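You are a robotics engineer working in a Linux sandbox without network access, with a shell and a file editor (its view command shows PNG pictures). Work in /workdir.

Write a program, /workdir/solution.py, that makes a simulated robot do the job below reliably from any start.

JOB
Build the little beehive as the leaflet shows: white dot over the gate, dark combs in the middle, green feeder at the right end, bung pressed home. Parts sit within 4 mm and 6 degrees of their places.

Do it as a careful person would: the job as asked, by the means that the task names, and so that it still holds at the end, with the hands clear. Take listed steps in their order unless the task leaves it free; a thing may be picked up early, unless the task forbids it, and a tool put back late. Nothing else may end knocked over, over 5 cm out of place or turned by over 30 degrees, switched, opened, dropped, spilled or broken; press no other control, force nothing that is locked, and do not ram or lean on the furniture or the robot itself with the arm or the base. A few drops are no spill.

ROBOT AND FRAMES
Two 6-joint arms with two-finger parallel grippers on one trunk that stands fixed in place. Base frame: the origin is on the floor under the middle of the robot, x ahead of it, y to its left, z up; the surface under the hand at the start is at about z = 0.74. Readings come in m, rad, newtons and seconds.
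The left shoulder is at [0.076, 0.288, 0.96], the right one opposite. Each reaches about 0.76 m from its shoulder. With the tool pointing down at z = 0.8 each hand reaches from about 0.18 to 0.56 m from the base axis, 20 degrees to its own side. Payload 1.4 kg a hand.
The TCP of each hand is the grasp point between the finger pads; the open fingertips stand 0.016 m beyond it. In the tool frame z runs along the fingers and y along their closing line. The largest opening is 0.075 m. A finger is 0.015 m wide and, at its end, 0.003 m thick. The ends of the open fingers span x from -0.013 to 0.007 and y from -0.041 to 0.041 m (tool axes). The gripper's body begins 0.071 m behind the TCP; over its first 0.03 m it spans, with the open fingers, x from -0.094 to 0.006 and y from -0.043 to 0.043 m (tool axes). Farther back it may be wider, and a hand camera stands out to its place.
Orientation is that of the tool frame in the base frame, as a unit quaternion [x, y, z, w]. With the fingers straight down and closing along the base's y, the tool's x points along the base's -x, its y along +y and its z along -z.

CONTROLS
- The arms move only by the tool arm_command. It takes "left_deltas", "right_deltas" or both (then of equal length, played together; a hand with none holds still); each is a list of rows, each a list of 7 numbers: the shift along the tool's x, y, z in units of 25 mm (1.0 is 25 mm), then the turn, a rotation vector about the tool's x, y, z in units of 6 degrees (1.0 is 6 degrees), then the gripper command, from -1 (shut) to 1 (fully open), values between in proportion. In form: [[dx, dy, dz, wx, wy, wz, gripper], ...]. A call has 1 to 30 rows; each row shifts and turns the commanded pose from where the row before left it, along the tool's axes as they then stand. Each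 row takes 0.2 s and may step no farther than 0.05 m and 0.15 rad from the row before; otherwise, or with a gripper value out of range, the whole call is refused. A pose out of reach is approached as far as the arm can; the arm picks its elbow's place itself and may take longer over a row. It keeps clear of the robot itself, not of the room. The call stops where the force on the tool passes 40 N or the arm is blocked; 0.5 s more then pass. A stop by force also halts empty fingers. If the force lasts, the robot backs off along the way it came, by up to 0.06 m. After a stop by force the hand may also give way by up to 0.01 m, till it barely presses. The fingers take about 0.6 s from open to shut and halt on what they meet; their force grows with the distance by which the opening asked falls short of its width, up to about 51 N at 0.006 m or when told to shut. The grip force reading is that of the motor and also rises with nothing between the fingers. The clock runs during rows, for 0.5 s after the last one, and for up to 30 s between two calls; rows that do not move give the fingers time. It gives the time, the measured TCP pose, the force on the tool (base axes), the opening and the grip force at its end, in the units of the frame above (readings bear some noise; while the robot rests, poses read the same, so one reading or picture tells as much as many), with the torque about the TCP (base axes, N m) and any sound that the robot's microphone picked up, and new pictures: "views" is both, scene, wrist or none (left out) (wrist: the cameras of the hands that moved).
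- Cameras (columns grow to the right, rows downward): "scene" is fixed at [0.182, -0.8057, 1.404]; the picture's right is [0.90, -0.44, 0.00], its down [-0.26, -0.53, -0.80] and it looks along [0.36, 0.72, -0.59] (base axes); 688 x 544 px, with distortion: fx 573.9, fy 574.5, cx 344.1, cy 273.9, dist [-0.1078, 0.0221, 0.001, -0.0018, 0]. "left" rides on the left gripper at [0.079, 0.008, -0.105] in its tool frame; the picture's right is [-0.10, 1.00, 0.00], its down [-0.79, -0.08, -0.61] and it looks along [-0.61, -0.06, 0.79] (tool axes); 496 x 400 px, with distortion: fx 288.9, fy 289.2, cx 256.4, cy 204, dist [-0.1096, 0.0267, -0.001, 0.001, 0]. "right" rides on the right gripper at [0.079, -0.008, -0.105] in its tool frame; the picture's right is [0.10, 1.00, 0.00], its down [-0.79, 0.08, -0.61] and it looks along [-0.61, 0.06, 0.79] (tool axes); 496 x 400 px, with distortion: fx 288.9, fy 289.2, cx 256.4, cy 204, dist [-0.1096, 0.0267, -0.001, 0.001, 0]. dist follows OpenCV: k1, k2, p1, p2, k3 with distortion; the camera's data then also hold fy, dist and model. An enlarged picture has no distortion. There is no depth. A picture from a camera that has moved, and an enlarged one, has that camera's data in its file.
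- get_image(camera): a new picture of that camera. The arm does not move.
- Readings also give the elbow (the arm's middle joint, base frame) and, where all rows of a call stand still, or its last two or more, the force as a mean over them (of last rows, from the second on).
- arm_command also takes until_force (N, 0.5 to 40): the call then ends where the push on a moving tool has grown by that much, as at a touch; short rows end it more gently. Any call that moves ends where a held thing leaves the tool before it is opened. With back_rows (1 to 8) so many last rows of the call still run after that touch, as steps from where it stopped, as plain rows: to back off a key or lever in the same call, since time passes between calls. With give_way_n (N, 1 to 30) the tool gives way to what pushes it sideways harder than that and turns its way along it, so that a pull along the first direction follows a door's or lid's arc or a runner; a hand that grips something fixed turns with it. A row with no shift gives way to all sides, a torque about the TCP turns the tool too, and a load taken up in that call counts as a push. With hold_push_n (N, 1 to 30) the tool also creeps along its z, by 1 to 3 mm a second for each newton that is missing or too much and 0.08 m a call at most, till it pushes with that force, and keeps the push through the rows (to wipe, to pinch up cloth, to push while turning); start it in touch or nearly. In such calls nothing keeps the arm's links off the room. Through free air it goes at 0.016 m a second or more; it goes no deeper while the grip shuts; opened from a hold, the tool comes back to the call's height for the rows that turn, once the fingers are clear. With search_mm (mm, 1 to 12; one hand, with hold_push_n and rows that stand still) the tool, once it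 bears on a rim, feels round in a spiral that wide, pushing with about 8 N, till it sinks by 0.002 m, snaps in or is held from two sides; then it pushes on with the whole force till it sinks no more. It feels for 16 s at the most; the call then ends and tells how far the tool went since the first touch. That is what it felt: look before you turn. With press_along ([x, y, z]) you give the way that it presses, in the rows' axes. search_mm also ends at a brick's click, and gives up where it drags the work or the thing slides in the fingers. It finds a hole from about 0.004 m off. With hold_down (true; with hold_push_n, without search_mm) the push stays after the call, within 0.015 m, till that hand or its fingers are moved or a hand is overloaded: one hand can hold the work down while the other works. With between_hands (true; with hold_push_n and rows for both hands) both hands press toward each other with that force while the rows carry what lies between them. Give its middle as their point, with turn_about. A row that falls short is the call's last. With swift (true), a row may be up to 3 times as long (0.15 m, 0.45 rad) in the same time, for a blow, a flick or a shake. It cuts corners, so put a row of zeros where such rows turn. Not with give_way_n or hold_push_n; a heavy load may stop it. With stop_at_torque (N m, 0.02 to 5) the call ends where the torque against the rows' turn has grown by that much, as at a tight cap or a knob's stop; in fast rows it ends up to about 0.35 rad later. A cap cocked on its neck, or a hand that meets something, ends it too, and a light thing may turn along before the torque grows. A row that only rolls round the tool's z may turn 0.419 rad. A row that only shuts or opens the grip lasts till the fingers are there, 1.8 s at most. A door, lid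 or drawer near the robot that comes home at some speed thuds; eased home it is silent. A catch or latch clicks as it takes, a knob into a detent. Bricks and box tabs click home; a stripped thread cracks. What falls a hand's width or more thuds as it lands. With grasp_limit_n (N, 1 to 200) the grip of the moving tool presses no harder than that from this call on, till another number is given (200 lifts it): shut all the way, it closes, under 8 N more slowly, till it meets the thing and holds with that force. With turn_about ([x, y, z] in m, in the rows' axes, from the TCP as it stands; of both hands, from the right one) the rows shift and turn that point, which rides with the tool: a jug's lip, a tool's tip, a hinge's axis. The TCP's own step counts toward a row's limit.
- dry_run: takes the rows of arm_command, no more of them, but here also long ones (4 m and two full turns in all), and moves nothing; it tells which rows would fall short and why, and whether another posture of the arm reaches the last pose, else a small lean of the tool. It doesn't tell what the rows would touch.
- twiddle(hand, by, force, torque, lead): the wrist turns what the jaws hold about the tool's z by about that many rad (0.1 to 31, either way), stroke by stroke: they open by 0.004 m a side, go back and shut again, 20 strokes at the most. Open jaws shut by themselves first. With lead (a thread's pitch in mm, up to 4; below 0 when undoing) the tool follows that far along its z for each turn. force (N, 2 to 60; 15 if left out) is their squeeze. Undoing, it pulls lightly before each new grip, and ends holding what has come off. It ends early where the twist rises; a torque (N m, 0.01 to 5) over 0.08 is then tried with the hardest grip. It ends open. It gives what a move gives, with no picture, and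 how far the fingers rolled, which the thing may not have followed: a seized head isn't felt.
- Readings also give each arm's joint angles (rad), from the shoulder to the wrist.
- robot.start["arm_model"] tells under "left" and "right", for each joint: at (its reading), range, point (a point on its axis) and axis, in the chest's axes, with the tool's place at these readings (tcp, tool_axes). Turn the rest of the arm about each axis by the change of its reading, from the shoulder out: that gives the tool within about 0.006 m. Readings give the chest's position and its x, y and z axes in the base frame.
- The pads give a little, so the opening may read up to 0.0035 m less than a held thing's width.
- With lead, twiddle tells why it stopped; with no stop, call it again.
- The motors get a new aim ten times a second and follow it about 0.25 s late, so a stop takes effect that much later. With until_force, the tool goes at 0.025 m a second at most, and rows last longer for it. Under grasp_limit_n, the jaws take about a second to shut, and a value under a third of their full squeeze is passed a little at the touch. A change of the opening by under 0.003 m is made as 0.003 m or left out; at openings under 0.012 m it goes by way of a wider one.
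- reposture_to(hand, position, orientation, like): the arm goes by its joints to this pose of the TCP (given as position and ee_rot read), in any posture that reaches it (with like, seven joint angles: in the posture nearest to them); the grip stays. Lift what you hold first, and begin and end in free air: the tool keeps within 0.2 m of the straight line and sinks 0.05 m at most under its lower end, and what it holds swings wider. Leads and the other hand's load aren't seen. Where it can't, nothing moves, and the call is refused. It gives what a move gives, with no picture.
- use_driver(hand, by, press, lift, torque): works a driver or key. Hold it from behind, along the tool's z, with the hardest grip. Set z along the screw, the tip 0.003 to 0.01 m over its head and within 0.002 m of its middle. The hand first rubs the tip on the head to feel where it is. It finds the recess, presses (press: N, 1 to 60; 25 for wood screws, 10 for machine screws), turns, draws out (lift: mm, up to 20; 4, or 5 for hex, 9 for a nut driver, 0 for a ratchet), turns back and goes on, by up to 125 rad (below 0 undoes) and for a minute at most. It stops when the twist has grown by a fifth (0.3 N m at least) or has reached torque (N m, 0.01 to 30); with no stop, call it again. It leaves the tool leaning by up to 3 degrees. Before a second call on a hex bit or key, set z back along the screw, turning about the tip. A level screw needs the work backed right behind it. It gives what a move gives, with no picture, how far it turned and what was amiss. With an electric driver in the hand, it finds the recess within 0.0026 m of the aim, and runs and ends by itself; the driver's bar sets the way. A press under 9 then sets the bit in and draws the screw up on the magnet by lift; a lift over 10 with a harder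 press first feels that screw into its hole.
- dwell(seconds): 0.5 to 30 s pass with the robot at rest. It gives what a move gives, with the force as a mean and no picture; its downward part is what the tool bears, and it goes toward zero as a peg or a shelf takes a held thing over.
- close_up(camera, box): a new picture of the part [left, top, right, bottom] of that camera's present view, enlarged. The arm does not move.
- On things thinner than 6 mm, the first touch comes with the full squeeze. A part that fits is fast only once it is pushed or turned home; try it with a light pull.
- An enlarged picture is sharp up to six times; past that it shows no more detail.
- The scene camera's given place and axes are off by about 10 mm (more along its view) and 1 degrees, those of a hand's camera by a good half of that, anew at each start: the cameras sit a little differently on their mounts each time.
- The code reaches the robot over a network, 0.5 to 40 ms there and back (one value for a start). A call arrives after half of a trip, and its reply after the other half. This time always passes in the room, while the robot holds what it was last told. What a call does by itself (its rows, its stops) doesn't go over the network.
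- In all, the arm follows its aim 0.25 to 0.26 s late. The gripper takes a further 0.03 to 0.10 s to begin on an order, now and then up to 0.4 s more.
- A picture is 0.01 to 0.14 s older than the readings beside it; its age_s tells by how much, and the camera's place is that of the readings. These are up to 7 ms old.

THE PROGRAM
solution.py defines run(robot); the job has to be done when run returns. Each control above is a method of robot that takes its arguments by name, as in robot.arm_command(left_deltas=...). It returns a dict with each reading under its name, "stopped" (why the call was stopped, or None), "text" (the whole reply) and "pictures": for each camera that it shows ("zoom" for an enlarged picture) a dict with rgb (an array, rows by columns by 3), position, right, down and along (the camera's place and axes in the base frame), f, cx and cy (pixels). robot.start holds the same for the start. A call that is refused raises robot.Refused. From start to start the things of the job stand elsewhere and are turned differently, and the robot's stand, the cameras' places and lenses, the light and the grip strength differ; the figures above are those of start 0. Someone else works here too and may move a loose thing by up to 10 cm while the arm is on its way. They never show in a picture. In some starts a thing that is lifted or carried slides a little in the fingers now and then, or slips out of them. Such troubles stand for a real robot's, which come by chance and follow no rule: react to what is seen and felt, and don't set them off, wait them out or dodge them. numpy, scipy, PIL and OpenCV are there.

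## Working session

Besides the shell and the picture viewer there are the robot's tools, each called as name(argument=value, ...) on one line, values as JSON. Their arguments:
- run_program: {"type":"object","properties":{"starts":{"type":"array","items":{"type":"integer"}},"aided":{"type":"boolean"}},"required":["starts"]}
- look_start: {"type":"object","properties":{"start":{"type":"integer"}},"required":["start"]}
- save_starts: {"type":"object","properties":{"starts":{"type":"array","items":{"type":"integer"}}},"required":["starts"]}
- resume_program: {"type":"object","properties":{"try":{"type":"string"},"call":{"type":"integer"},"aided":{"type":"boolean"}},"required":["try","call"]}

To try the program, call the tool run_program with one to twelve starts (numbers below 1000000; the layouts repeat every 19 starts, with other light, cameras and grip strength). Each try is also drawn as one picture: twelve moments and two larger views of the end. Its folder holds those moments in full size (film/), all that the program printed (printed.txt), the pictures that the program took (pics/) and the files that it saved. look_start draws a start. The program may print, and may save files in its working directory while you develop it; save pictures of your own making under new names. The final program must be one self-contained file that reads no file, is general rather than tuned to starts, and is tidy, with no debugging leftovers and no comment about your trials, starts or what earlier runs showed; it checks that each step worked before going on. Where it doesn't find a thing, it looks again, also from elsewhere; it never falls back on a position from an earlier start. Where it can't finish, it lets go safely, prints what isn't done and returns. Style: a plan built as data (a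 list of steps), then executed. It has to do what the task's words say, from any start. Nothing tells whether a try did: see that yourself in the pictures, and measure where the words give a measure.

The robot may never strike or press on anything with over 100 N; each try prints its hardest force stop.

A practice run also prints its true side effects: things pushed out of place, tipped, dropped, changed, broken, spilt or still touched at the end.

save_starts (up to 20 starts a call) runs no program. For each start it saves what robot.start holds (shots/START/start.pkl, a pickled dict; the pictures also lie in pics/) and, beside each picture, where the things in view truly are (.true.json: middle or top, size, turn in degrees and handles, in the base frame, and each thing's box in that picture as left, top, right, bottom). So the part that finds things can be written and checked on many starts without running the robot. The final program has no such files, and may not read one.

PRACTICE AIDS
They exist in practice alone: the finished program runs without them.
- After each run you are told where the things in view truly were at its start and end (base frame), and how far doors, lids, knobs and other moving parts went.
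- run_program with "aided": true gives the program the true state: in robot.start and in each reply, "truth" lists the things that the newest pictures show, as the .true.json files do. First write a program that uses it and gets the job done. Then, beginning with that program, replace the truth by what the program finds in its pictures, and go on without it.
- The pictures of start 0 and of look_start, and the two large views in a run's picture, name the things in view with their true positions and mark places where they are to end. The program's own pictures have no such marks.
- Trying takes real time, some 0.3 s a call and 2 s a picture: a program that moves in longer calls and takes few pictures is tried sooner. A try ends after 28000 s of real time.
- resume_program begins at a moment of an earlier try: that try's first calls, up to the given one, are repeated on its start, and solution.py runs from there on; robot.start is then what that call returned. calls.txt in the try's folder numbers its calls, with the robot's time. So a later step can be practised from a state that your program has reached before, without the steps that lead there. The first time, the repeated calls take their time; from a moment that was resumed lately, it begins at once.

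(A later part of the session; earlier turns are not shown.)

```bash
cd /workdir/dev; cat s8_job.py
```

```text
from s7_cell import *  #dev

# ---------------------------------------------------------------- the job


class Mouth:
    """A tight spot, met `height` above the seat by the part's section at `level`. All in mm."""

    def __init__(self, height, within, level=0, aside=(0, 0)):
        self.height, self.within, self.key = height / 1000, within, pose((0, 0, level / 1000))
        self.aside = np.array(aside) / 1000


class Step:
    """Put a part of this name on the one named `on`, at this place (mm), by way of these tight spots.

    A part that is `guided` is set down with a light push, and one that `snaps` is then pressed home.
    One that `covers` shuts in those before it.
    """

    def __init__(self, name, on=None, place=(0, 0, 0), mouths=(), guided=True, snaps=False, covers=False):
        self.name, self.on, self.place, self.mouths = name, on, pose(np.array(place) / 1000), mouths
        self.guided, self.snaps, self.covers = guided, snaps, covers
        self.play = spread((0.6, 0.6, 2.5), (1.5, 1.5, 0.6)) if guided else spread((2.5, 2.5, 0.7), (0.4, 0.4, 1.5))
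        self.part, self.rounds, self.failures, self.accepted = None, 0, 0, False
        self.tries, self.aim_off = 0, np.zeros(3)  # how often it was set down; what that showed the aim to be off by


def slot(name, k):
    return Step(name, "box", (34 * (k - 3.5), 0, 11.3), [Mouth(86, (2.0, 1.5)), Mouth(13.5, (1.5, 0.5), level=85)])


def leaflet_steps():
    return [Step("floor"),
            Step("gate", "floor", (0, -68, 18.5), [Mouth(17.5, (0.6, 1.0))]),
            Step("box", "floor", (0, 17.3, 17.7), [Mouth(18, (1.2, 0.8), aside=(0, 1.7))], covers=True),
            slot("comb", 3), slot("comb", 4),
            slot("foundation", 1), slot("foundation", 2), slot("foundation", 5),
            slot("feeder", 6),
            Step("crown board", "box", (0, 0, 110), [Mouth(0, (0.8, 0.8))], guided=False, covers=True),
            Step("bung", "crown board", (0, 0, 10.5), [Mouth(14, (0.8, 0.8))], snaps=True),
            Step("roof", "box", (0, 0, 98), [Mouth(21, (1.2, 1.2)), Mouth(0, (0.8, 0.8))], guided=False, covers=True)]


HOVER = 0.007
RETRIES = np.array([(0, 0), (0, 0), (0, 1), (0, -1), (1, 0), (-1, 0)]) * 0.0015
LOOSE = (3, 3, 5, 2.5, 2.5, 2.5)
FINGERTIP = pose((0.0069, 0, 0.016))
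PUSHES = (19, 21, 23, 25, 27, 29)
SEATED = np.array([0.0012, 0.0012, 0.0002, 0.002, 0.002, 0.012])  # the play of a guided part that has gone home
MOST_ROUNDS = 12


class Builder(Cell):
    """Carries out the steps."""

    def __init__(self, robot, steps):
        super().__init__(robot)
        self.steps, self.site, self.sliding, self.grasp = steps, None, False, None

    def holder(self):
        return next((arm for arm in self.arms.values() if arm.held), None)

    def check_grip(self, arm):
        if arm.gap < 0.003:
            raise Mishap(f"the {arm.held.name} slipped out")

    def carry(self, arm, T):
        """Takes the held part to a pose."""
        self.travel(arm, T @ inv(arm.held.local), self.sliding)
        self.check_grip(arm)

    # ------------------------------------------------------------ taking and leaving

    def close_on(self, arm, part, g, G):
        """Goes down over a grasp and shuts the fingers."""
        arm.settle(raised(part.T @ G, 0.04), LOOSE, tries=3)
        arm.glide(part.T @ G)
        miss = arm.settle(part.T @ G, (2.5, 1.5, 1.8, 2, 2, 2), tries=5)
        self.note("at grasp", miss_of(arm.T, part.T @ G))  #dev
        if miss > 3:
            raise Mishap(f"the fingers did not get to the {part.name}")
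        arm.grip(0.0)
        self.note("gap", arm.gap)  #dev
        if not -0.005 < arm.gap - part.kind.width[g] < 0.006:
            self.doubt(part, spread(4, 3))
            raise Mishap(f"the fingers missed the {part.name}")

    def hold(self, arm, part, g):
        """Counts a part as held, and as centred between the fingers."""
        if part.parent not in self.arms.values():
            part.haunts.append((part.parent, part.local))
        part.attach(arm)
        part.local = shifted(part.local, (0, -(part.local @ part.kind.G[g])[1, 3], 0))
        arm.held = part
        self.belief.reset(part, self.in_hand(arm, (2.5, 0.8, 2.5), 2.5))
        arm.unsettle(spread(1.5, 0.4))

    def take(self, part, hand, g, skew):
        arm, kind, support = self.arms[hand], part.kind, part.parent
        self.park(self.arms[OTHER[hand]])
        pivot = pose(kind.G[g, :3, 3])
        G = pivot @ flat(0, 0, 0, skew) @ inv(pivot) @ kind.G[g]
        self.grasp, arm.opening = (part, hand, g), OPEN if skew else kind.opening[g]
        self.travel(arm, raised(part.T @ G, 0.04))
        self.look(arm, part)
        self.close_on(arm, part, g, G)
        self.hold(arm, part, g)
        self.sliding = kind.slide[g]
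        if skew:
            part.local = inv(kind.G[g])
            self.doubt(part, spread((14, 1, 2), (0, 0, 8)))
            arm.relax(arm.q)
            self.look(arm, part)
        if support is not None:
            self.doubt(support.line()[-1], FLAT)
        if not self.sliding:
            arm.servo.bear(kind.weight)
            arm.glide(raised(arm.T, kind.rise))
            self.check_grip(arm)
            self.look(arm, part)

    def let_go(self, arm, q, play, support=None):
        part = arm.held
        arm.relax(q)
        self.check_grip(arm)
        arm.grip(min(arm.gap + play, OPEN))
        part.attach(support)
        arm.held, self.sliding = None, False
        if support is None:
            part.T = flat(*part.T[:2, 3], TABLE_Z, yaw_of(part.T))
        self.belief.reset(part, 16 * FLAT if support is None else spread(3, 2))
        arm.unsettle(spread(1.5, 0.4))

    def back_off(self, arm):
        """Draws the hand up and, at the end of the arm's reach, a little inward."""
        inward = unit((shoulder(arm.side) - arm.T[:3, 3]) * (1, 1, 0))
        for way in [height * UP for height in (0.045, 0.03)] + [0.03 * UP + back * inward for back in (0.004, 0.008, 0.015)]:
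            if arm.joints_for(shifted(arm.T, way))[1] > -0.02:
                return arm.glide(shifted(arm.T, way), learn=False)

    def pass_over(self, part, station, hand, g):
        giver, arm, kind = self.holder(), self.arms[hand], part.kind
        self.park(arm)
        self.carry(giver, station)
        giver.settle(station, (6, 6, 6, 2, 2, 3), part.local, tries=3)
        self.look(giver, part)
        self.grasp, arm.opening = (part, hand, g), kind.opening[g]
        self.travel(arm, raised(part.T @ kind.G[g], 0.04))
        self.look(arm, part)
        self.close_on(arm, part, g, kind.G[g])
        giver.held = None
        self.hold(arm, part, g)
        giver.relax(giver.q)
        arm.relax(arm.q, kind.weight)
        giver.grip(kind.opening[g] + 0.01)
        self.back_off(giver)
        self.park(giver)
        self.check_grip(arm)
        self.look(arm, part)

    def set_down(self, part, station):
        """Puts the held part on the table."""
        arm = self.holder()
        if self.sliding:
            self.carry(arm, raised(station, 0.002))
            arm.settle(station, (5, 5, 9, 5, 5, 2), part.local, tries=3)
        else:
            self.carry(arm, raised(station, 0.025))
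            self.look(arm, part)
            arm.settle(raised(station, 0.02), (4, 4, 6, 1.5, 1.5, 2), part.local, tries=4)
            arm.glide(raised(station, -0.004) @ inv(part.local), 0.006, learn=False)
        self.let_go(arm, arm.q, 0.02)
        self.back_off(arm)
        self.look(arm, part)

    # ------------------------------------------------------------ fitting parts together

    def enter(self, part, support, place, mouth):
        """Aims the held part at a tight spot by sight, and dips it in."""
        arm = self.holder()

        def height():
            return (part.T @ mouth.key - support.T @ place @ mouth.key)[2, 3] - mouth.height

        for shift in RETRIES:
            entry = shifted(place, np.r_[mouth.aside + shift, mouth.height])
            if abs(height() - HOVER) > 0.005:
                arm.glide(support.T @ raised(entry, HOVER + 0.001) @ inv(part.local), 0.008, learn=False)
            for _ in range(3):
                self.look(arm, part, support)
                before = arm.q
                off = arm.settle(support.T @ entry @ mouth.key, mouth.within + (3, 1.1, 1.1, 0.7), part.local @ mouth.key, hover=HOVER)
                self.note("aimed", np.array([off]), twist(support.T @ entry @ mouth.key, part.T @ mouth.key), part, support)  #dev
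                if np.abs(arm.q - before).max() < 0.025 and off < 1.5:
                    break
            if off > 3:
                raise Mishap(f"the {part.name} cannot be brought over its place")
            q, above = arm.q, height()
            for depth in (0.008, 0.017):
                arm.dip(q, part.local @ mouth.key, above + depth)
                self.check_grip(arm)
                self.note("dipped", twist(support.T @ entry @ mouth.key, part.T @ mouth.key), part, support)  #dev
                if height() < (-0.005 if mouth.height else 0.0):
                    return
            if not mouth.height and height() < 0.002:
                return
        raise Mishap(f"the {part.name} does not go in")

    def seat(self, part, step, support, place):
        """Brings the held part over its place, passes it through the tight spots, and sets it down."""
        arm, over = self.holder(), raised(place, part.kind.rise + 0.006)
        self.carry(arm, support.T @ over)
        part.haunts.append((support, place))
        if part.kind.rise > step.mouths[0].height + 0.015:
            self.look(arm, part, support)
            arm.settle(support.T @ over, (3, 3, 6, 1.5, 1.5, 1.5), part.local, tries=3)
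        for mouth in step.mouths:
            self.enter(part, support, shifted(place, -step.aim_off), mouth)
        q = arm.q
        if step.guided:
            arm.glide(support.T @ place @ inv(part.local), 0.005, learn=False)
            q = arm.joints_for(support.T @ place @ inv(part.local))[0]
            self.note("down", twist(support.T @ place, part.T), part, support)  #dev
            arm.press(2.0, q)
            self.note("pressed", twist(support.T @ place, part.T), part, support)  #dev
        self.doubt(support.line()[-1], FLAT)
        self.let_go(arm, q, 0.008, support)
        part.local = place @ nudge(step.play @ np.linalg.solve(step.play + spread(1.5, 0.8), twist(place, part.local)))
        self.belief.reset(part, step.play)
        step.tries, step.accepted = step.tries + 1, False
        self.back_off(arm)
        self.look(arm, part, support)
        self.note("left", twist(support.T @ place, part.T), part, support)  #dev
        if not step.guided:
            step.aim_off = np.clip(step.aim_off + 0.6 * (part.local - place)[:3, 3] * (1, 1, 0), -0.002, 0.002)
        elif self.placed(step) and not step.snaps:
            part.local = place @ nudge(np.clip(twist(place, part.local), -SEATED, SEATED))
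            self.belief.reset(part, np.diag((SEATED / 2 + 0.0002) ** 2))

    def press_home(self, part):
        """Presses on a part's top with the shut fingertips, harder at each call, and listens for its snap."""
        cost = self.planner.picking(part, part.T[None])[0]
        h, g = np.unravel_index(cost.argmin(), cost.shape)
        arm = self.arms[HANDS[h]]
        self.park(self.arms[OTHER[arm.side]])
        self.grasp, arm.opening = (part, arm.side, g), 0.0
        touch = pose(part.shape.hi[2] * UP, part.kind.G[g, :3, :3]) @ pose((0.002, 0, 0))
        self.travel(arm, raised(part.T @ touch @ inv(FINGERTIP), 0.015))
        self.look(arm, part, part.parent)
        off = arm.settle(part.T @ touch, (2, 2, 3, 4, 4, 4), FINGERTIP, hover=HOVER)
        self.note("over", off, miss_of(arm.T @ FINGERTIP, part.T @ touch))  #dev
        if off > 2:
            raise Mishap(f"the fingers did not get to the {part.name}")
        arm.dip(arm.q, FINGERTIP, (arm.T @ FINGERTIP - part.T @ touch)[2, 3] + 0.006)
        q, self.heard = arm.q, ""
        self.note("touch", miss_of(arm.T @ FINGERTIP, part.T @ touch), part, part.parent)  #dev
        try:
            arm.push(PUSHES[part.pushes], q)
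        finally:
            part.pushes += 1
            part.snapped = "snap" in self.heard or part.pushes == len(PUSHES)
        self.note("push", miss_of(arm.T @ FINGERTIP, part.T @ touch), part, part.parent)  #dev
        arm.relax(q)
        self.doubt(part.parent, 4 * FLAT)
        self.back_off(arm)
        self.look(arm, part, part.parent)

    # ------------------------------------------------------------ working through the steps

    def choose_site(self):
        pool, places, jobs = list(self.parts), {None: np.eye(4)}, []
        for step in self.steps:
            step.part = next(part for part in pool if part.name == step.name)
            pool.remove(step.part)
            places[step.name] = places[step.on] @ step.place
            jobs.append((step.part, places[step.name]))
        self.site = self.planner.site(jobs)

    def goal(self, step):
        return self.site if step.on is None else self.part(step.on).T @ step.place

    def placed(self, step):
        part = step.part
        if part not in self.parts or part.parent in self.arms.values():
            return False
        if step.on is None:
            return len(self.group(part)) > 1 or (np.array(gap(self.site, part.T)) < (0.015, 0.1)).all()
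        off = min((twist(goal, part.T) for goal in part.kind.copies(self.goal(step))), key=lambda off: abs(off[5]))
        aside = 0.006 if step.guided else min(0.0017 + 0.0004 * step.tries + 0.001 * step.accepted, 0.0035)
        step.accepted = (np.hypot(*off[:2]) < aside and -0.006 < off[2] < 0.0033 and np.hypot(*off[3:5]) < math.radians(3)
                         and (part.kind.round or abs(off[5]) < math.radians(4)))
        return step.accepted

    def done(self, step):
        return self.placed(step) and (step.part.snapped or not step.snaps)

    def beyond_help(self, step):
        """Whether a part that sits on its support is best left as it is."""
        part = step.part
        loaded = part.name == "box" and len(self.group(part)) > 1
        return step.on is not None and part.parent is self.part(step.on) and (loaded or step.rounds >= MOST_ROUNDS)

    def due(self):
        """The step to work on: that of the part in hand, or else the first one that is open and not shut in."""
        over = [self.done(step) or self.beyond_help(step) for step in self.steps]
        first = max([k for k, step in enumerate(self.steps) if step.covers and over[k]], default=0)
        open_steps = [step for k, step in enumerate(self.steps) if k >= first and not over[k]]
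        return next(iter([step for step in self.steps if step.part.parent in self.arms.values()] + open_steps), None)

    def advance(self, step):
        """Plans a part's way to its place, and carries it out up to where the part is next put down."""
        part = step.part
        if step.snaps and self.placed(step):
            return self.press_home(part)
        moves = self.planner.route(part, self.goal(step), self.holder() is not None and step.failures % 3 == 2)
        self.note("route", part, moves)  #dev
        if moves is None:
            raise Mishap(f"the {part.name} is out of reach")
        for move in moves:
            if move[0] == "take":
                self.take(part, *move[1:])
            elif move[0] == "pass":
                self.pass_over(part, *move[1:])
            elif move is moves[-1] and step.on is not None:
                support = self.part(step.on)
                places = part.kind.copies(step.place)
                return self.seat(part, step, support, min(places, key=lambda place: gap(support.T @ place, move[1])[1]))
            else:
                return self.set_down(part, move[1])

    def recover(self, mishap):
        """Gets the hands clear after a mishap, and notes what has to be sought."""
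        if self.grasp and not isinstance(mishap, Astray):
            self.planner.shun(*self.grasp)
        self.grasp = None
        for arm in sorted(self.arms.values(), key=lambda arm: arm.held is not None):
            part = arm.held
            if part and arm.gap < 0.003:
                self.lose(part)
                arm.held, self.sliding = None, False
                arm.servo.bear(0.0)
            elif part and self.sliding:
                self.let_go(arm, arm.q, 0.02)
            if not arm.held and not arm.opening:
                arm.grip(min(max(arm.gap, 0.016) + 0.014, OPEN))
            for _ in range(3):
                if self.planner.clearance(arm) < 0.012:
                    self.back_off(arm)
        if isinstance(mishap, Astray) and mishap.part in self.parts and mishap.part.parent not in self.arms.values():
            self.lose(mishap.part)

    def build(self):
        """Works on till all steps are done or one has failed too often."""
        mishap, step, setbacks = None, None, 0
        while setbacks < 40:
            try:
                if mishap:
                    self.recover(mishap)
                mishap = None
                self.search()
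                if any(part.name != "leaflet" for part in self.lost):
                    return
                if self.site is None:
                    self.planner.map_table(Colours(self.overview, []).table)
                    self.choose_site()
                step = self.due()
                if step is None or step.rounds >= MOST_ROUNDS:
                    return
                step.rounds += 1
                self.keep()  #dev
                self.advance(step)
            except (Mishap, self.robot.Refused) as error:
                self.note("MISHAP", error)  #dev
                mishap, setbacks = error, setbacks + 1
                if step:
                    step.failures += 1

    def keep(self):  #dev
        pass  #dev

    def finish(self):
        """Puts down what is still held, draws the hands back, and tells what is not done."""
        for _ in range(4):
            try:
                arm = self.holder()
                if arm:
                    self.set_down(arm.held, self.planner.refuge(arm))
                for arm in self.arms.values():
                    self.park(arm)
                break
            except (Mishap, self.robot.Refused) as error:
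                with contextlib.suppress(Mishap, self.robot.Refused):
                    self.recover(error)
        for part in self.lost:
            print(f"Not found: the {part.name}")
        undone = [step.name for step in self.steps if not self.done(step)]
        print("Not done: " + ", ".join(undone) if undone else "The beehive is built.")


def run(robot):
    builder = Builder(robot, leaflet_steps())
    builder.survey()
    builder.build()
    builder.finish()
```

```bash
cd /workdir/dev; cat s2_shape.py s3_see.py
```

```text
from s1_kin import *  #dev
from scipy.spatial import ConvexHull

# ---------------------------------------------------------------- solid models (mm)

TABLE_Z = 0.74
RACK_SLOTS = 41 * (np.arange(6) - 2.5)
ANY, TABLE, PINE, BLUE, YELLOW, RED, GREEN, DARK, TEAK, WHITE, BLACK, WAX, CORK, BAR = range(14)


def block(x, y, z, stuff):
    return np.array([[i, j, k] for i in x for j in y for k in z], float), stuff


def prism(axis, span, outline, stuff):
    """A convex outline in the other two axes, drawn out along the given one."""
    return np.array([np.insert(np.array(p, float), axis, s) for s in span for p in outline]), stuff


def circle(radius, n=24):
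    a = 2 * math.pi * np.arange(n + 1) / n
    return radius * np.c_[np.cos(a), np.sin(a)]


def mirrored(solids, axis):
    flip = np.where(np.arange(3) == axis, -1.0, 1.0)
    return solids + [(v * flip, stuff) for v, stuff in solids]


class Shape:
    """A union of convex solids: can be hit by rays, and knows points along its edges."""

    def __init__(self, solids, spacing=0.0015):
        self.verts = np.vstack([v for v, _ in solids]) / 1000
        planes, owner, edges, first = [], [], [], 0
        for index, (v, _) in enumerate(solids):
            v = v / 1000
            faces = ConvexHull(v).equations
            faces = faces[np.unique(np.round(faces, 5) + 0.0, axis=0, return_index=True)[1]]
            on = np.abs(v @ faces[:, :3].T + faces[:, 3]) < 1e-7
            for i, j in zip(*np.nonzero(np.triu(on.astype(int) @ on.T.astype(int), 1) >= 2)):
                a, b = np.nonzero(on[i] & on[j])[0][:2]
                edges.append((first + i, first + j, len(owner) + a, len(owner) + b))
            planes.append(faces)
            owner += [index] * len(faces)
            first += len(v)
        self.planes, self.owner = np.vstack(planes), np.array(owner)
        self.starts = np.nonzero(np.diff(self.owner, prepend=-1))[0]
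        self.stuff = np.array([stuff for _, stuff in solids])
        self.lo, self.hi = self.verts.min(0), self.verts.max(0)
        self.centre, self.radius = (self.lo + self.hi) / 2, np.linalg.norm(self.hi - self.lo) / 2
        self.corners = block(*zip(self.lo, self.hi), ANY)[0]
        self.edges = np.array(edges)
        start = self.verts[self.edges[:, 0]]
        along = self.verts[self.edges[:, 1]] - start
        count = np.maximum(1, (np.linalg.norm(along, axis=1) / spacing).astype(int))
        edge = np.repeat(np.arange(len(edges)), count)
        part = np.concatenate([(np.arange(n) + 0.5) / n for n in count])
        points = start[edge] + part[:, None] * along[edge]
        normals = self.planes[self.edges[edge, 2:], :3]
        keep = self.depth(points + 5e-5 * normals.sum(1)) > 0
        self.edge, self.part, self.points = edge[keep], part[keep], points[keep]
        self.normals, self.tangent = normals[keep], unit(along)[self.edge]
        turn = np.abs(unit(along) @ unit(along).T)
        joined = np.linalg.norm(self.verts[self.edges[:, :2]][:, None, :, None] - self.verts[self.edges[:, :2]][:, None], axis=-1) < 1e-6
        curved = (joined.any((2, 3)) & (turn > 0.93) & (turn < 0.995)).any(1)
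        self.to_end = (np.minimum(part, 1 - part) * np.linalg.norm(along, axis=1)[edge] + curved[edge])[keep]
        self.spacing = spacing

    def depth(self, P):
        """Roughly the distance of points from the shape; negative inside."""
        d = P @ self.planes[:, :3].T + self.planes[:, 3]
        return np.maximum.reduceat(d, self.starts, axis=1).min(1)

    def hit(self, origin, rays):
        """Distance along each ray and the index of the face that it meets first."""
        a = (self.planes[:, :3] @ origin + self.planes[:, 3]).astype(np.float32)
        b = (rays @ self.planes[:, :3].T).astype(np.float32)
        t = -a / np.where(np.abs(b) < 1e-9, 1e-9, b)
        entering = np.where(b <= -1e-9, t, -9.0)
        enter = np.maximum.reduceat(entering, self.starts, axis=1)
        leave = np.minimum.reduceat(np.where(b > -1e-9, t, 9.0), self.starts, axis=1)
        enter[(enter > leave) | (enter < 0)] = np.inf
        solid = enter.argmin(1)
        face = np.where(self.owner == solid[:, None], entering, -99.0).argmax(1)
        return enter[np.arange(len(rays)), solid], face


def floor_shape():
    side = prism(1, (-33, 67), [(119.4, 16), (130.2, 16), (130.2, 28), (122.4, 28), (119.4, 23)], PINE)
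    back = prism(0, (-90, 90), [(91.3, 16), (102, 16), (102, 28), (94.3, 28), (91.3, 23)], PINE)
    post = [block((36.2, 43.6), (-78.5, -57.5), (16, 36), PINE)]
    for s in (-1, 1):
        cheek = [(4.7, 16), (10.5, 16), (10.5, 36), (6.2, 36), (4.7, 34)]
        post.append(prism(0, (24.2, 36.2), [(-68 + s * y, z) for y, z in cheek], PINE))
    return Shape([block((-131, 131), (-103, 103), (0, 16), PINE), back] + mirrored([side] + post, 0))


def box_shape():
    walls = [block((-104, 104), (67, 73), (0, 110), BLUE), block((-104, 104), (-73, -67), (10, 110), BLUE)]
    walls += mirrored([block((104, 118), (-73, 73), (0, 110), BLUE), block((24.5, 104), (-73, -67), (0, 10), BLUE)], 0)
    teeth = [prism(1, (59, 67), [(x - 7.4, 97), (x + 7.4, 97), (x + 7.4, 107), (x + 4.5, 110), (x - 4.5, 110),
                                 (x - 7.4, 107)], PINE) for x in range(-68, 69, 34)]
    teeth += mirrored([prism(1, (59, 67), [(94.6, 97), (104, 97), (104, 110), (97.5, 110), (94.6, 107)], PINE)], 0)
    ledges = [block((-104, 104), (59, 67), (0, 97), PINE), block((-104, 104), (-67, -59), (10, 97), PINE)]
    dot = prism(1, (-73.3, -72), circle(20.3)[:-1] + [0, 65.4], WHITE)
    return Shape(walls + ledges + mirrored(teeth, 1) + [dot])


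def frame_shape(wood, half):
    bars = [block((-9, 9), (-66, 66), (85, 97), wood), block((-7, 7), (-48, 48), (0, 7), wood)]
    return Shape(bars + mirrored([block((-7, 7), (48, 55), (0, 85), wood)], 1)
                 + [block((-half, half), (-48, 48), (7, 85), WAX)])


def any_frame_shape():
    return Shape([block((-9, 9), (-66, 66), (85, 97), BAR), block((-7, 7), (-55, 55), (0, 85), ANY)])


def feeder_shape():
    return Shape([block((-9, 9), (-66, 66), (85, 97), GREEN), block((-9.7, 9.7), (-54.7, 54.7), (0.5, 72), GREEN)]
                 + mirrored([block((-7, 7), (48, 55), (72, 85), GREEN)], 1))


def crown_shape():
    outer, inner = circle(26.2), circle(18)
    collar = [prism(2, (8, 24), [outer[k], outer[k + 1], inner[k + 1], inner[k]], PINE) for k in range(24)]
    return Shape([block((-118, 118), (-73, 73), (0, 8), PINE), prism(2, (7, 8.1), inner[:-1], ANY)] + collar)


def roof_shape():
    return Shape([block((-130.3, 130.3), (-85.3, 85.3), (0.2, 64.8), YELLOW), block((-48.7, 48.7), (-10.2, 10.2), (64, 89.7), DARK)])


def bung_shape():
    return Shape([prism(2, (0, 14), circle(16)[:-1], CORK), prism(2, (14, 30), circle(19)[:-1], DARK)], 0.001)


def gate_shape():
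    return Shape([block((-35, 35), (-4, 4), (10, 38), RED)] + mirrored([block((12, 35), (-4, 4), (0, 10), RED)], 0), 0.001)


def holder_shape():
    return Shape([block((-40, 40), (-22, 22), (0, 6), TEAK)] + mirrored([block((-40, 40), (5.5, 22), (6, 16), TEAK)], 1))


def rack_shape():
    rail = [block((-125, 125), (58.5, 70), (70, 94), TEAK)]
    rail += [block((max(x - 10, -125), min(x + 10, 125)), (58.5, 70), (94, 98), TEAK) for x in range(-123, 124, 41)]
    return Shape(mirrored([block((125, 133), (-70, 70), (0, 96), TEAK)], 0) + mirrored(rail, 1))


def finger_shape(sign):
    cuts = [(16, -5.2, 6.9, 0, 2.8), (-12.3, -25.9, 8.3, 0, 6.6), (-49.7, -64.5, 8.9, 3.7, 21.6), (-66, -80, 9, 4.5, 23)]
    rings = [block((x0, x1), (sign * y0, sign * y1), (z,), BLACK)[0] for z, x0, x1, y0, y1 in cuts]
    shape = Shape([(np.vstack(rings[k:k + 2]), BLACK) for k in range(3)], 0.001)
    shape.to_end[shape.points[:, 2] < -0.056] = 0.0  # the roots of the two fingers differ, so their edges are not sought
    return shape


def palm_shape(camera):
    """The gripper's body and motor, and the camera on its stalk."""
    cube = apply(camera, block((-12.5, 12.5), (-12.5, 12.5), (-25, -0.5), BLACK)[0] / 1000) * 1000
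    ends = [block((x,), (y - 6, y + 6), (z - 6, z + 6), BLACK)[0] for x, y, z in ((-16, 0, -114), cube.mean(0))]
    motor = prism(2, (-200, -90), circle(31, 8)[:-1] + [-44, 0], BLACK)
    return Shape([block((-94, 6), (-43, 43), (-92, -64), BLACK), block((-100, -72), (-22, 22), (-118, -92), BLACK),
                  motor, (np.vstack(ends), BLACK), (cube, BLACK)], 0.012)


def link_shape(length, half, nose):
    return Shape([block((-half - nose, half), (-half, half), (-half, 1000 * length + half), ANY)], 0.04)


def leaflet_shape():
    board = prism(0, (-210, 210), [(-96.5, 0), (-93, 0), (55, 263), (52, 265)], WHITE)
    return Shape([board, block((-210, 210), (-90, 96.5), (0, 2), ANY)], 0.003)
from s2_shape import *  #dev

# ---------------------------------------------------------------- pictures


class Body:
    """Something with a pose (a part, a piece of the robot, a camera), riding on its parent if it has one."""

    def __init__(self, name, shape=None, local=None, parent=None):
        self.name, self.shape, self.local, self.parent = name, shape, local, parent

    @property
    def T(self):
        return self.local if self.parent is None else self.parent.T @ self.local

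    @T.setter
    def T(self, T):
        self.local = T if self.parent is None else inv(self.parent.T) @ T

    def attach(self, parent):
        T = self.T
        self.parent = parent
        self.T = T

    def line(self):
        return [self] + ([] if self.parent is None else self.parent.line())

    def link(self):
        """How the pose follows from the body's share of the filter's state."""
        return np.eye(6)

    def correct(self, change, found):
        self.local = self.local @ nudge(change) if found is None else found


class View:
    """One picture, and the camera that took it."""

    def __init__(self, picture, camera):
        self.camera = camera
        self.rgb = np.ascontiguousarray(picture["rgb"][..., :3])
        self.size = np.array(self.rgb.shape[1::-1])
        self.f = np.array([picture["f"], picture.get("fy", picture["f"])])
        self.c = np.array([picture["cx"], picture["cy"]])
        self.dist = np.array(picture.get("dist", np.zeros(5)), float)
        self.soft = cv2.GaussianBlur(self.rgb.astype(np.float32), (0, 0), 0.7)

    def project(self, P):
        """Pixels and depths of points in the room."""
        Q = apply(inv(self.camera.T), P)
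        z = np.maximum(Q[..., 2], 1e-3)
        x, y = np.clip(Q[..., 0] / z, -9, 9), np.clip(Q[..., 1] / z, -9, 9)
        k1, k2, p1, p2 = self.dist[:4]
        r = x * x + y * y
        k = 1 + k1 * r + k2 * r * r
        u = x * k + 2 * p1 * x * y + p2 * (r + 2 * x * x)
        v = y * k + 2 * p2 * x * y + p1 * (r + 2 * y * y)
        return np.stack([u, v], -1) * self.f + self.c, Q[..., 2]

    def rays(self, uv):
        xy = (np.asarray(uv, float) - self.c) / self.f
        xy = cv2.undistortPoints(xy.reshape(-1, 1, 2), np.eye(3), self.dist).reshape(-1, 2)
        return unit(np.c_[xy, np.ones(len(xy))]) @ self.camera.T[:3, :3].T

    def inside(self, uv, border=2):
        return ((uv >= border) & (uv <= self.size - 1 - border)).all(-1)


# Per material: bounds of log(red/green), log(blue/green) and the brightest channel; usual brightness.
PALETTE = {
    ANY: (-9, 9, -9, 9, 0, 255, 130), TABLE: (0.02, 0.28, -0.32, -0.06, 25, 225, 130),
    PINE: (0.0, 0.34, -0.58, -0.16, 45, 255, 200), BLUE: (-0.65, -0.22, 0.10, 0.5, 20, 255, 170),
    YELLOW: (0.0, 0.32, -1.2, -0.45, 40, 255, 180), RED: (0.7, 1.8, -0.35, 0.15, 40, 255, 100),
    GREEN: (-0.85, -0.2, -0.7, -0.15, 5, 230, 125), DARK: (0.2, 0.62, -0.55, -0.08, 5, 135, 60),
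    TEAK: (0.28, 0.62, -0.52, -0.26, 30, 220, 115), WHITE: (-0.08, 0.08, -0.08, 0.08, 110, 255, 250),
    BLACK: (-0.16, 0.08, -0.1, 0.18, 0, 115, 50), WAX: (0.03, 0.45, -1.05, -0.42, 15, 255, 140),
    CORK: (0.1, 0.45, -0.7, -0.25, 30, 230, 130), BAR: (-0.85, 0.62, -0.7, -0.08, 5, 255, 130)}
BOUNDS = np.array([PALETTE[k][:6] for k in range(len(PALETTE))], np.float32)
ALBEDO = np.array([PALETTE[k][6] for k in range(len(PALETTE))], np.float32)


def tones(colour):
    c = np.log(colour + 12)
    return c[..., 0] - c[..., 1], c[..., 2] - c[..., 1], colour.max(-1)


def suits(tone, stuff):
    """How well colours suit a material, from 0 to 1."""
    bounds, off = BOUNDS[stuff], 0.0
    for k, slack in enumerate((0.07, 0.07, 25.0)):
        off = off + (np.maximum(np.maximum(bounds[..., 2 * k] - tone[k], tone[k] - bounds[..., 2 * k + 1]), 0) / slack) ** 2
    return np.exp(-off)


def sample(image, uv):
    """Bilinear lookup at pixels of shape (n, m, 2)."""
    uv = uv.astype(np.float32)
    return cv2.remap(image, uv[..., 0], uv[..., 1], cv2.INTER_LINEAR, borderMode=cv2.BORDER_REPLICATE)


def cast(origin, rays, bodies, own=None):
    """Distance, material, normal and body of what each ray meets first; ties go to `own`."""
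    n = len(rays)
    best, stuff, normal, who = np.full(n, np.inf), np.full(n, ANY), np.tile(UP, (n, 1)), np.full(n, -1)
    for index, body in enumerate(bodies):
        shape, R = body.shape, body.T[:3, :3]
        o, d = (origin - body.T[:3, 3]) @ R, rays @ R
        with np.errstate(divide="ignore", invalid="ignore"):
            a, b = (shape.lo - 1e-4 - o) / d, (shape.hi + 1e-4 - o) / d
        near = np.nonzero(np.maximum(np.minimum(a, b).max(1), 0) < np.maximum(a, b).min(1))[0]
        if len(near):
            t, face = shape.hit(o, d[near])
            t = t + (0.0 if own is None or body is own else 0.003)
            first = t < best[near]
            near, face = near[first], face[first]
            best[near], stuff[near], who[near] = t[first], shape.stuff[shape.owner[face]], index
            normal[near] = shape.planes[face, :3] @ R.T
    return best, stuff, normal, who


class Edges:
    """Points on the edges of a body that a view should show, with what lies on either side."""

    def __init__(self, view, body, bodies, pitch=6.0, most=450):
        self.view, self.body = view, body
        shape, R, eye = body.shape, body.T[:3, :3], view.camera.T[:3, 3]
        P = apply(body.T, shape.points)
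        facing = np.einsum("nij,nj->ni", shape.normals, (eye - P) @ R) > 0
        smooth = (shape.normals[:, 0] * shape.normals[:, 1]).sum(1) > 0.9
        uv, z = view.project(P)
        i = np.nonzero(facing.any(1) & ~(smooth & facing.all(1)) & (z > 0.02) & view.inside(uv, 4))[0]
        step = view.project(P[i] + 1e-4 * shape.tangent[i] @ R.T)[0] - uv[i]
        pixels = np.linalg.norm(step, axis=1) * 1e4
        density = np.minimum(pixels * shape.spacing / pitch, 1.0) * (shape.to_end[i] * pixels > 1.5)
        density *= min(1.0, 2.0 * most / max(density.sum(), 1))
        chosen = np.diff(np.floor(np.cumsum(density) + 0.5), prepend=0) > 0
        i, tangent = i[chosen], unit(step[chosen])
        normal = np.c_[tangent[:, 1], -tangent[:, 0]]
        ray = P[i] - eye
        reach = np.linalg.norm(ray, axis=1)
        aside = 4e-5 * unit(np.cross(shape.tangent[i] @ R.T, ray))
        aside *= np.sign(((view.project(P[i] + aside)[0] - uv[i]) * normal).sum(1))[:, None]
        t, stuff, face, who = (a.reshape(2, len(i), *a.shape[1:]) for a in
                               cast(eye, unit(np.vstack([ray - aside, ray + aside])), bodies, body))
        on = np.abs(t - reach) < 0.0008
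        real = (stuff[0] != stuff[1]) | ((face[0] * face[1]).sum(1) < 0.9) | ~on.all(0)
        seen = on.any(0) & (t.min(0) > reach - 0.0008) & real
        self.index, self.normal, self.uv = i[seen], normal[seen], uv[i[seen]]
        self.points = shape.points[self.index]
        self.stuff, self.face, self.outward = stuff[:, seen], face[:, seen], (1.0 * on[0] - on[1])[seen]
        self.length = (shape.spacing / density[chosen])[seen]
        self.count = len(self.index)

    def match(self, span, keep=5):
        """Finds the likeliest picture edges along each point's normal."""
        view = self.view
        s = np.arange(-span - 3, span + 4)
        line = self.uv[:, None] + s[None, :, None] * self.normal[:, None]
        along = 1.5 * np.c_[-self.normal[:, 1], self.normal[:, 0]][:, None]
        colour = (sample(view.soft, line - along) + sample(view.soft, line) + sample(view.soft, line + along)) / 3
        slope = np.linalg.norm(colour[:, 2:] - colour[:, :-2], axis=2)
        before, middle, after = slope[:, 1:-3], slope[:, 2:-2], slope[:, 3:-1]
        behind, ahead = (colour[:, :-6] + colour[:, 1:-5]) / 2, (colour[:, 6:] + colour[:, 5:-1]) / 2
        contrast = middle / (np.linalg.norm(colour[:, 3:-3], axis=2) + 40)
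        score = contrast ** 2 / (contrast ** 2 + 0.05 ** 2)
        score *= (middle >= before) & (middle > after) & view.inside(line[:, 3:-3], 1)
        score *= self.likeness(behind, ahead)
        place = s[3:-3] + 0.5 * (before - after) / np.minimum(before - 2 * middle + after, -1e-6)
        order = np.argsort(-score, axis=1)[:, :keep]
        self.score = np.take_along_axis(score, order, 1)
        self.place = np.where(self.score > 0, np.take_along_axis(place, order, 1), 0.0)
        self.lit = colour[:, span:span + 7].max((1, 2)) > 45

    def likeness(self, behind, ahead):
        """How well the colours on the two sides suit what should lie there."""
        sides = (tones(behind), tones(ahead))
        own = [suits(sides[k], self.stuff[k][:, None]) for k in (0, 1)]
        result = np.ones(behind.shape[:2])
        for k in (0, 1):
            other = self.stuff[1 - k]
            same = suits(sides[k], other[:, None]) * (~np.isin(other, (ANY, PINE, TABLE)))[:, None]
            result *= np.where((self.stuff[k] == ANY)[:, None], 1 - 0.8 * same, 0.12 + 0.88 * own[k])
        light = np.log(ALBEDO[self.stuff] * (0.7 + 0.3 * np.clip(self.face[..., 2], 0, 1)))
        expected = np.where((self.stuff == ANY).any(0), 0.0, light[1] - light[0])[:, None]
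        wrong = (np.abs(expected) > 0.22) & (expected * (ahead.sum(2) - behind.sum(2)) < 0)
        return result * np.where(wrong, 0.15, 1.0)

    def offsets(self):
        """How far each point has moved along its normal since it was matched."""
        uv = self.view.project(apply(self.body.T, self.points))[0]
        return ((uv - self.uv) * self.normal).sum(1)

    def pull(self, sigma):
        """Miss of each point in pixels and its weight, blending the candidates within sigma."""
        miss = self.place - self.offsets()[:, None]
        w = self.score * np.exp(-0.5 * (miss / sigma) ** 2)
        total = w.sum(1)
        return (w * miss).sum(1) / (total + 1e-9), total / (total + 0.15)

    def gradient(self):
        """Pixels along the normal per metre that each point moves in the room, and the points."""
        P = apply(self.body.T, self.points)
        uv = self.view.project(P[:, None] + 1e-5 * np.vstack([np.zeros(3), np.eye(3)]))[0]
        return ((uv[:, 1:] - uv[:, :1]) * self.normal[:, None]).sum(2) * 1e5, P


def spread(mm, deg):
    """Covariance of a pose in its own axes, from standard deviations."""
    return np.diag(np.r_[np.broadcast_to(mm, 3) / 1000, np.radians(np.broadcast_to(deg, 3))] ** 2)


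class Fit:
    """Moves free bodies till the edges of the shown ones lie on the edges in the pictures."""

    def __init__(self, views, shown, bodies, free, cov):
        self.views, self.shown, self.bodies, self.free = views, shown, bodies, free
        self.start = [body.local.copy() for body in free]
        self.root = np.linalg.cholesky(cov + 1e-12 * np.eye(len(cov)))
        self.u, self.H, self.edges = np.zeros(len(cov)), np.eye(len(cov)), []

    def place(self, u):
        """Sets the free bodies to a deviation from their start, counted in standard deviations."""
        self.u = u
        for body, start, d in zip(self.free, self.start, (self.root @ u).reshape(-1, 6)):
            body.local = start @ nudge(d)

    def collect(self, share, least, most):
        """Matches edges anew, searching that share of the doubt about each body's place in each picture."""
        self.edges = []
        for view in self.views:
            for body in self.shown:
                edges = Edges(view, body, self.bodies)
                if edges.count >= 3:
                    edges.A, edges.scale = self.slopes(edges)
                    doubt = np.percentile(np.linalg.norm(edges.A, axis=1), 75)
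                    edges.span = int(max(least, share * min(2.6 * doubt, most)))
                    edges.match(edges.span)
                    self.edges.append(edges)

    def slopes(self, edges):
        """Pixels along each normal per standard deviation of the free bodies, and per metre."""
        g, P = edges.gradient()
        J = np.zeros((edges.count, 6 * len(self.free)))
        riding, looking = edges.body.line(), edges.view.camera.line()
        for k, body in enumerate(self.free):
            sign = (body in riding) - (body in looking)
            if sign:
                T = body.T
                J[:, 6 * k:6 * k + 6] = sign * np.c_[g @ T[:3, :3], np.cross(P - T[:3, 3], g) @ T[:3, :3]]
        return J @ self.root, np.linalg.norm(g, axis=1)

    def vote(self, rng):
        """Tries many places within the doubt and goes to the one that explains the most edges."""
        A, place, score = (np.vstack([getattr(e, name) for e in self.edges]) for name in ("A", "place", "score"))
        span = np.concatenate([np.full(e.count, e.span) for e in self.edges])
        weight = np.concatenate([np.where(e.stuff[0] != e.stuff[1], 1.0, 0.5) for e in self.edges])
        pick = rng.permutation(len(A))[:500]
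        A, place, score, span, weight = A[pick], place[pick], score[pick], span[pick], weight[pick]
        _, size, ways = np.linalg.svd(A, full_matrices=False)
        ways, size = ways[size > 8][:14], size[size > 8][:14]
        if not len(ways):
            return
        A = A @ ways.T

        def rate(U, sigma):
            miss = (place - (U @ A.T)[..., None]).astype(np.float32)
            w = score * np.exp(-0.5 * (miss / sigma[:, None]) ** 2)
            return w.max(2) @ weight - 0.7 * (U * U).sum(1), miss, w

        U = rng.normal(size=(900, len(ways))) * np.linspace(0, 1.4, 900)[:, None]
        U *= np.minimum(1.0, 0.4 * np.linalg.norm(span) / size)
        U = U[np.argsort(-rate(U, np.maximum(2.0, 0.15 * span))[0])[:30]]
        for share in (0.25, 0.2, 0.15, 0.12, 0.09, 0.07, 0.05, 0.03):
            sigma = np.maximum(1.5, share * span)
            _, miss, w = rate(U, sigma)
            total = w.sum(2)
            miss, w = (w * miss).sum(2) / (total + 1e-9), total / (total + 0.15) * weight / sigma ** 2
            H = (A.T * w[:, None]) @ A + np.eye(len(ways))
            U = U + np.linalg.solve(H, ((w * miss) @ A - U)[..., None])[..., 0]
        self.place(U[rate(U, np.full(len(A), 1.5))[0].argmax()] @ ways)

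    def step(self, share):
        """One Gauss-Newton step; candidates count within that share of the searched span.

        Blur and rounded edges let each body look a little swollen or shrunk, which is fitted too.
        """
        H, b = np.eye(len(self.u)), -self.u
        for edges in self.edges:
            sigma = max(1.0, share * edges.span)
            miss, w = edges.pull(sigma)
            w = w * np.minimum(1.0, edges.length / 0.012) / (0.7 * sigma ** 2 + (0.0004 * edges.scale) ** 2)
            swell = edges.outward * np.hypot(0.12, 0.00015 * edges.scale)
            shared, total = edges.A.T @ (w * swell), 1 + w @ swell ** 2
            H = H + edges.A.T @ (edges.A * w[:, None]) - np.outer(shared, shared) / total
            b = b + edges.A.T @ (w * miss) - shared * (w * swell @ miss) / total
        self.H = H
        self.place(self.u + np.linalg.solve(H, b))

    def run(self, span):
        self.collect(1.0, 5, span)
        if self.edges:
            self.vote(np.random.default_rng(0))
            for share, least, shares in ((0.25, 5, (0.4, 0.3, 0.2, 0.15)), (0.0, 4, (0.3, 0.2, 0.2, 0.2))):
                self.collect(share, least, span)
                for each in shares:
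                    self.step(each)
        return self

    def undo(self):
        self.place(0 * self.u)

    def quality(self, body=None, creases=False):
        """The share of the expected outline that was found, and how many points were expected.

        Then the same share for just those edges that tell of the direction in which it is least.
        """
        found, expected = np.zeros((2, 3, 3))
        for edges in self.edges:
            if body in (None, edges.body):
                near = np.abs(edges.place - edges.offsets()[:, None]) < 1.2 + 0.0005 * edges.scale[:, None]
                across = unit(edges.gradient()[0]) * (((edges.stuff[0] != edges.stuff[1]) | creases) & edges.lit)[:, None]
                found += across.T * np.minimum(1.0, 2 * (edges.score * near).max(1)) @ across
                expected += across.T @ across
        least = np.linalg.eigvals(np.linalg.solve(expected + 4 * np.eye(3), found + 4 * np.eye(3))).real.min()
        return np.trace(found) / max(np.trace(expected), 1.0), round(np.trace(expected)), least


class Belief:
    """A Kalman filter over all that is only roughly known: parts, cameras and the errors of the arms."""

    def __init__(self):
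        self.P, self.slots = np.zeros((0, 0)), {}

    def reset(self, body, cov):
        if body not in self.slots:
            self.slots[body] = slice(len(self.P), len(self.P) + len(cov))
            self.P = np.pad(self.P, (0, len(cov)))
        self.fade(body, np.zeros(len(cov)), cov)

    def fade(self, body, keep, cov):
        """Keeps a share of each of a body's errors and adds new doubt."""
        s = self.slots[body]
        self.P[s] *= np.reshape(keep, (-1, 1))
        self.P[:, s] *= keep
        self.P[s, s] += cov

    def links(self, bodies):
        """How the poses of these bodies follow from the filter's state."""
        G = np.zeros((6 * len(bodies), len(self.P)))
        for k, body in enumerate(bodies):
            G[6 * k:6 * k + 6, self.slots[body]] = body.link()
        return G

    def fit(self, views, shown, bodies, span=56):
        involved = [b for body in shown + [view.camera for view in views] for b in body.line()]
        free = [body for body in self.slots if body in involved]
        G = self.links(free)
        return Fit(views, shown, bodies, free, G @ self.P @ G.T).run(span)

    def absorb(self, fit):
        found = [body.local for body in fit.free]
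        fit_u = fit.u
        fit.undo()
        K = np.linalg.solve(fit.root, self.links(fit.free) @ self.P).T
        change = K @ fit_u
        self.P = self.P - K @ (np.eye(len(fit_u)) - np.linalg.inv(fit.H)) @ K.T
        self.P = (self.P + self.P.T) / 2
        for body, s in self.slots.items():
            body.correct(change[s], found[fit.free.index(body)] if body in fit.free else None)
        fit.u = fit_u

    def doubt(self, body, other):
        """Standard deviations of a body's pose as seen from another, in its own axes."""
        free = [b for b in self.slots if (b in body.line()) != (b in other.line())]
        J = np.hstack([(1 if b in body.line() else -1) * adjoint(inv(body.T) @ b.T) for b in free]) @ self.links(free)
        return np.sqrt(np.diag(J @ self.P @ J.T))
```

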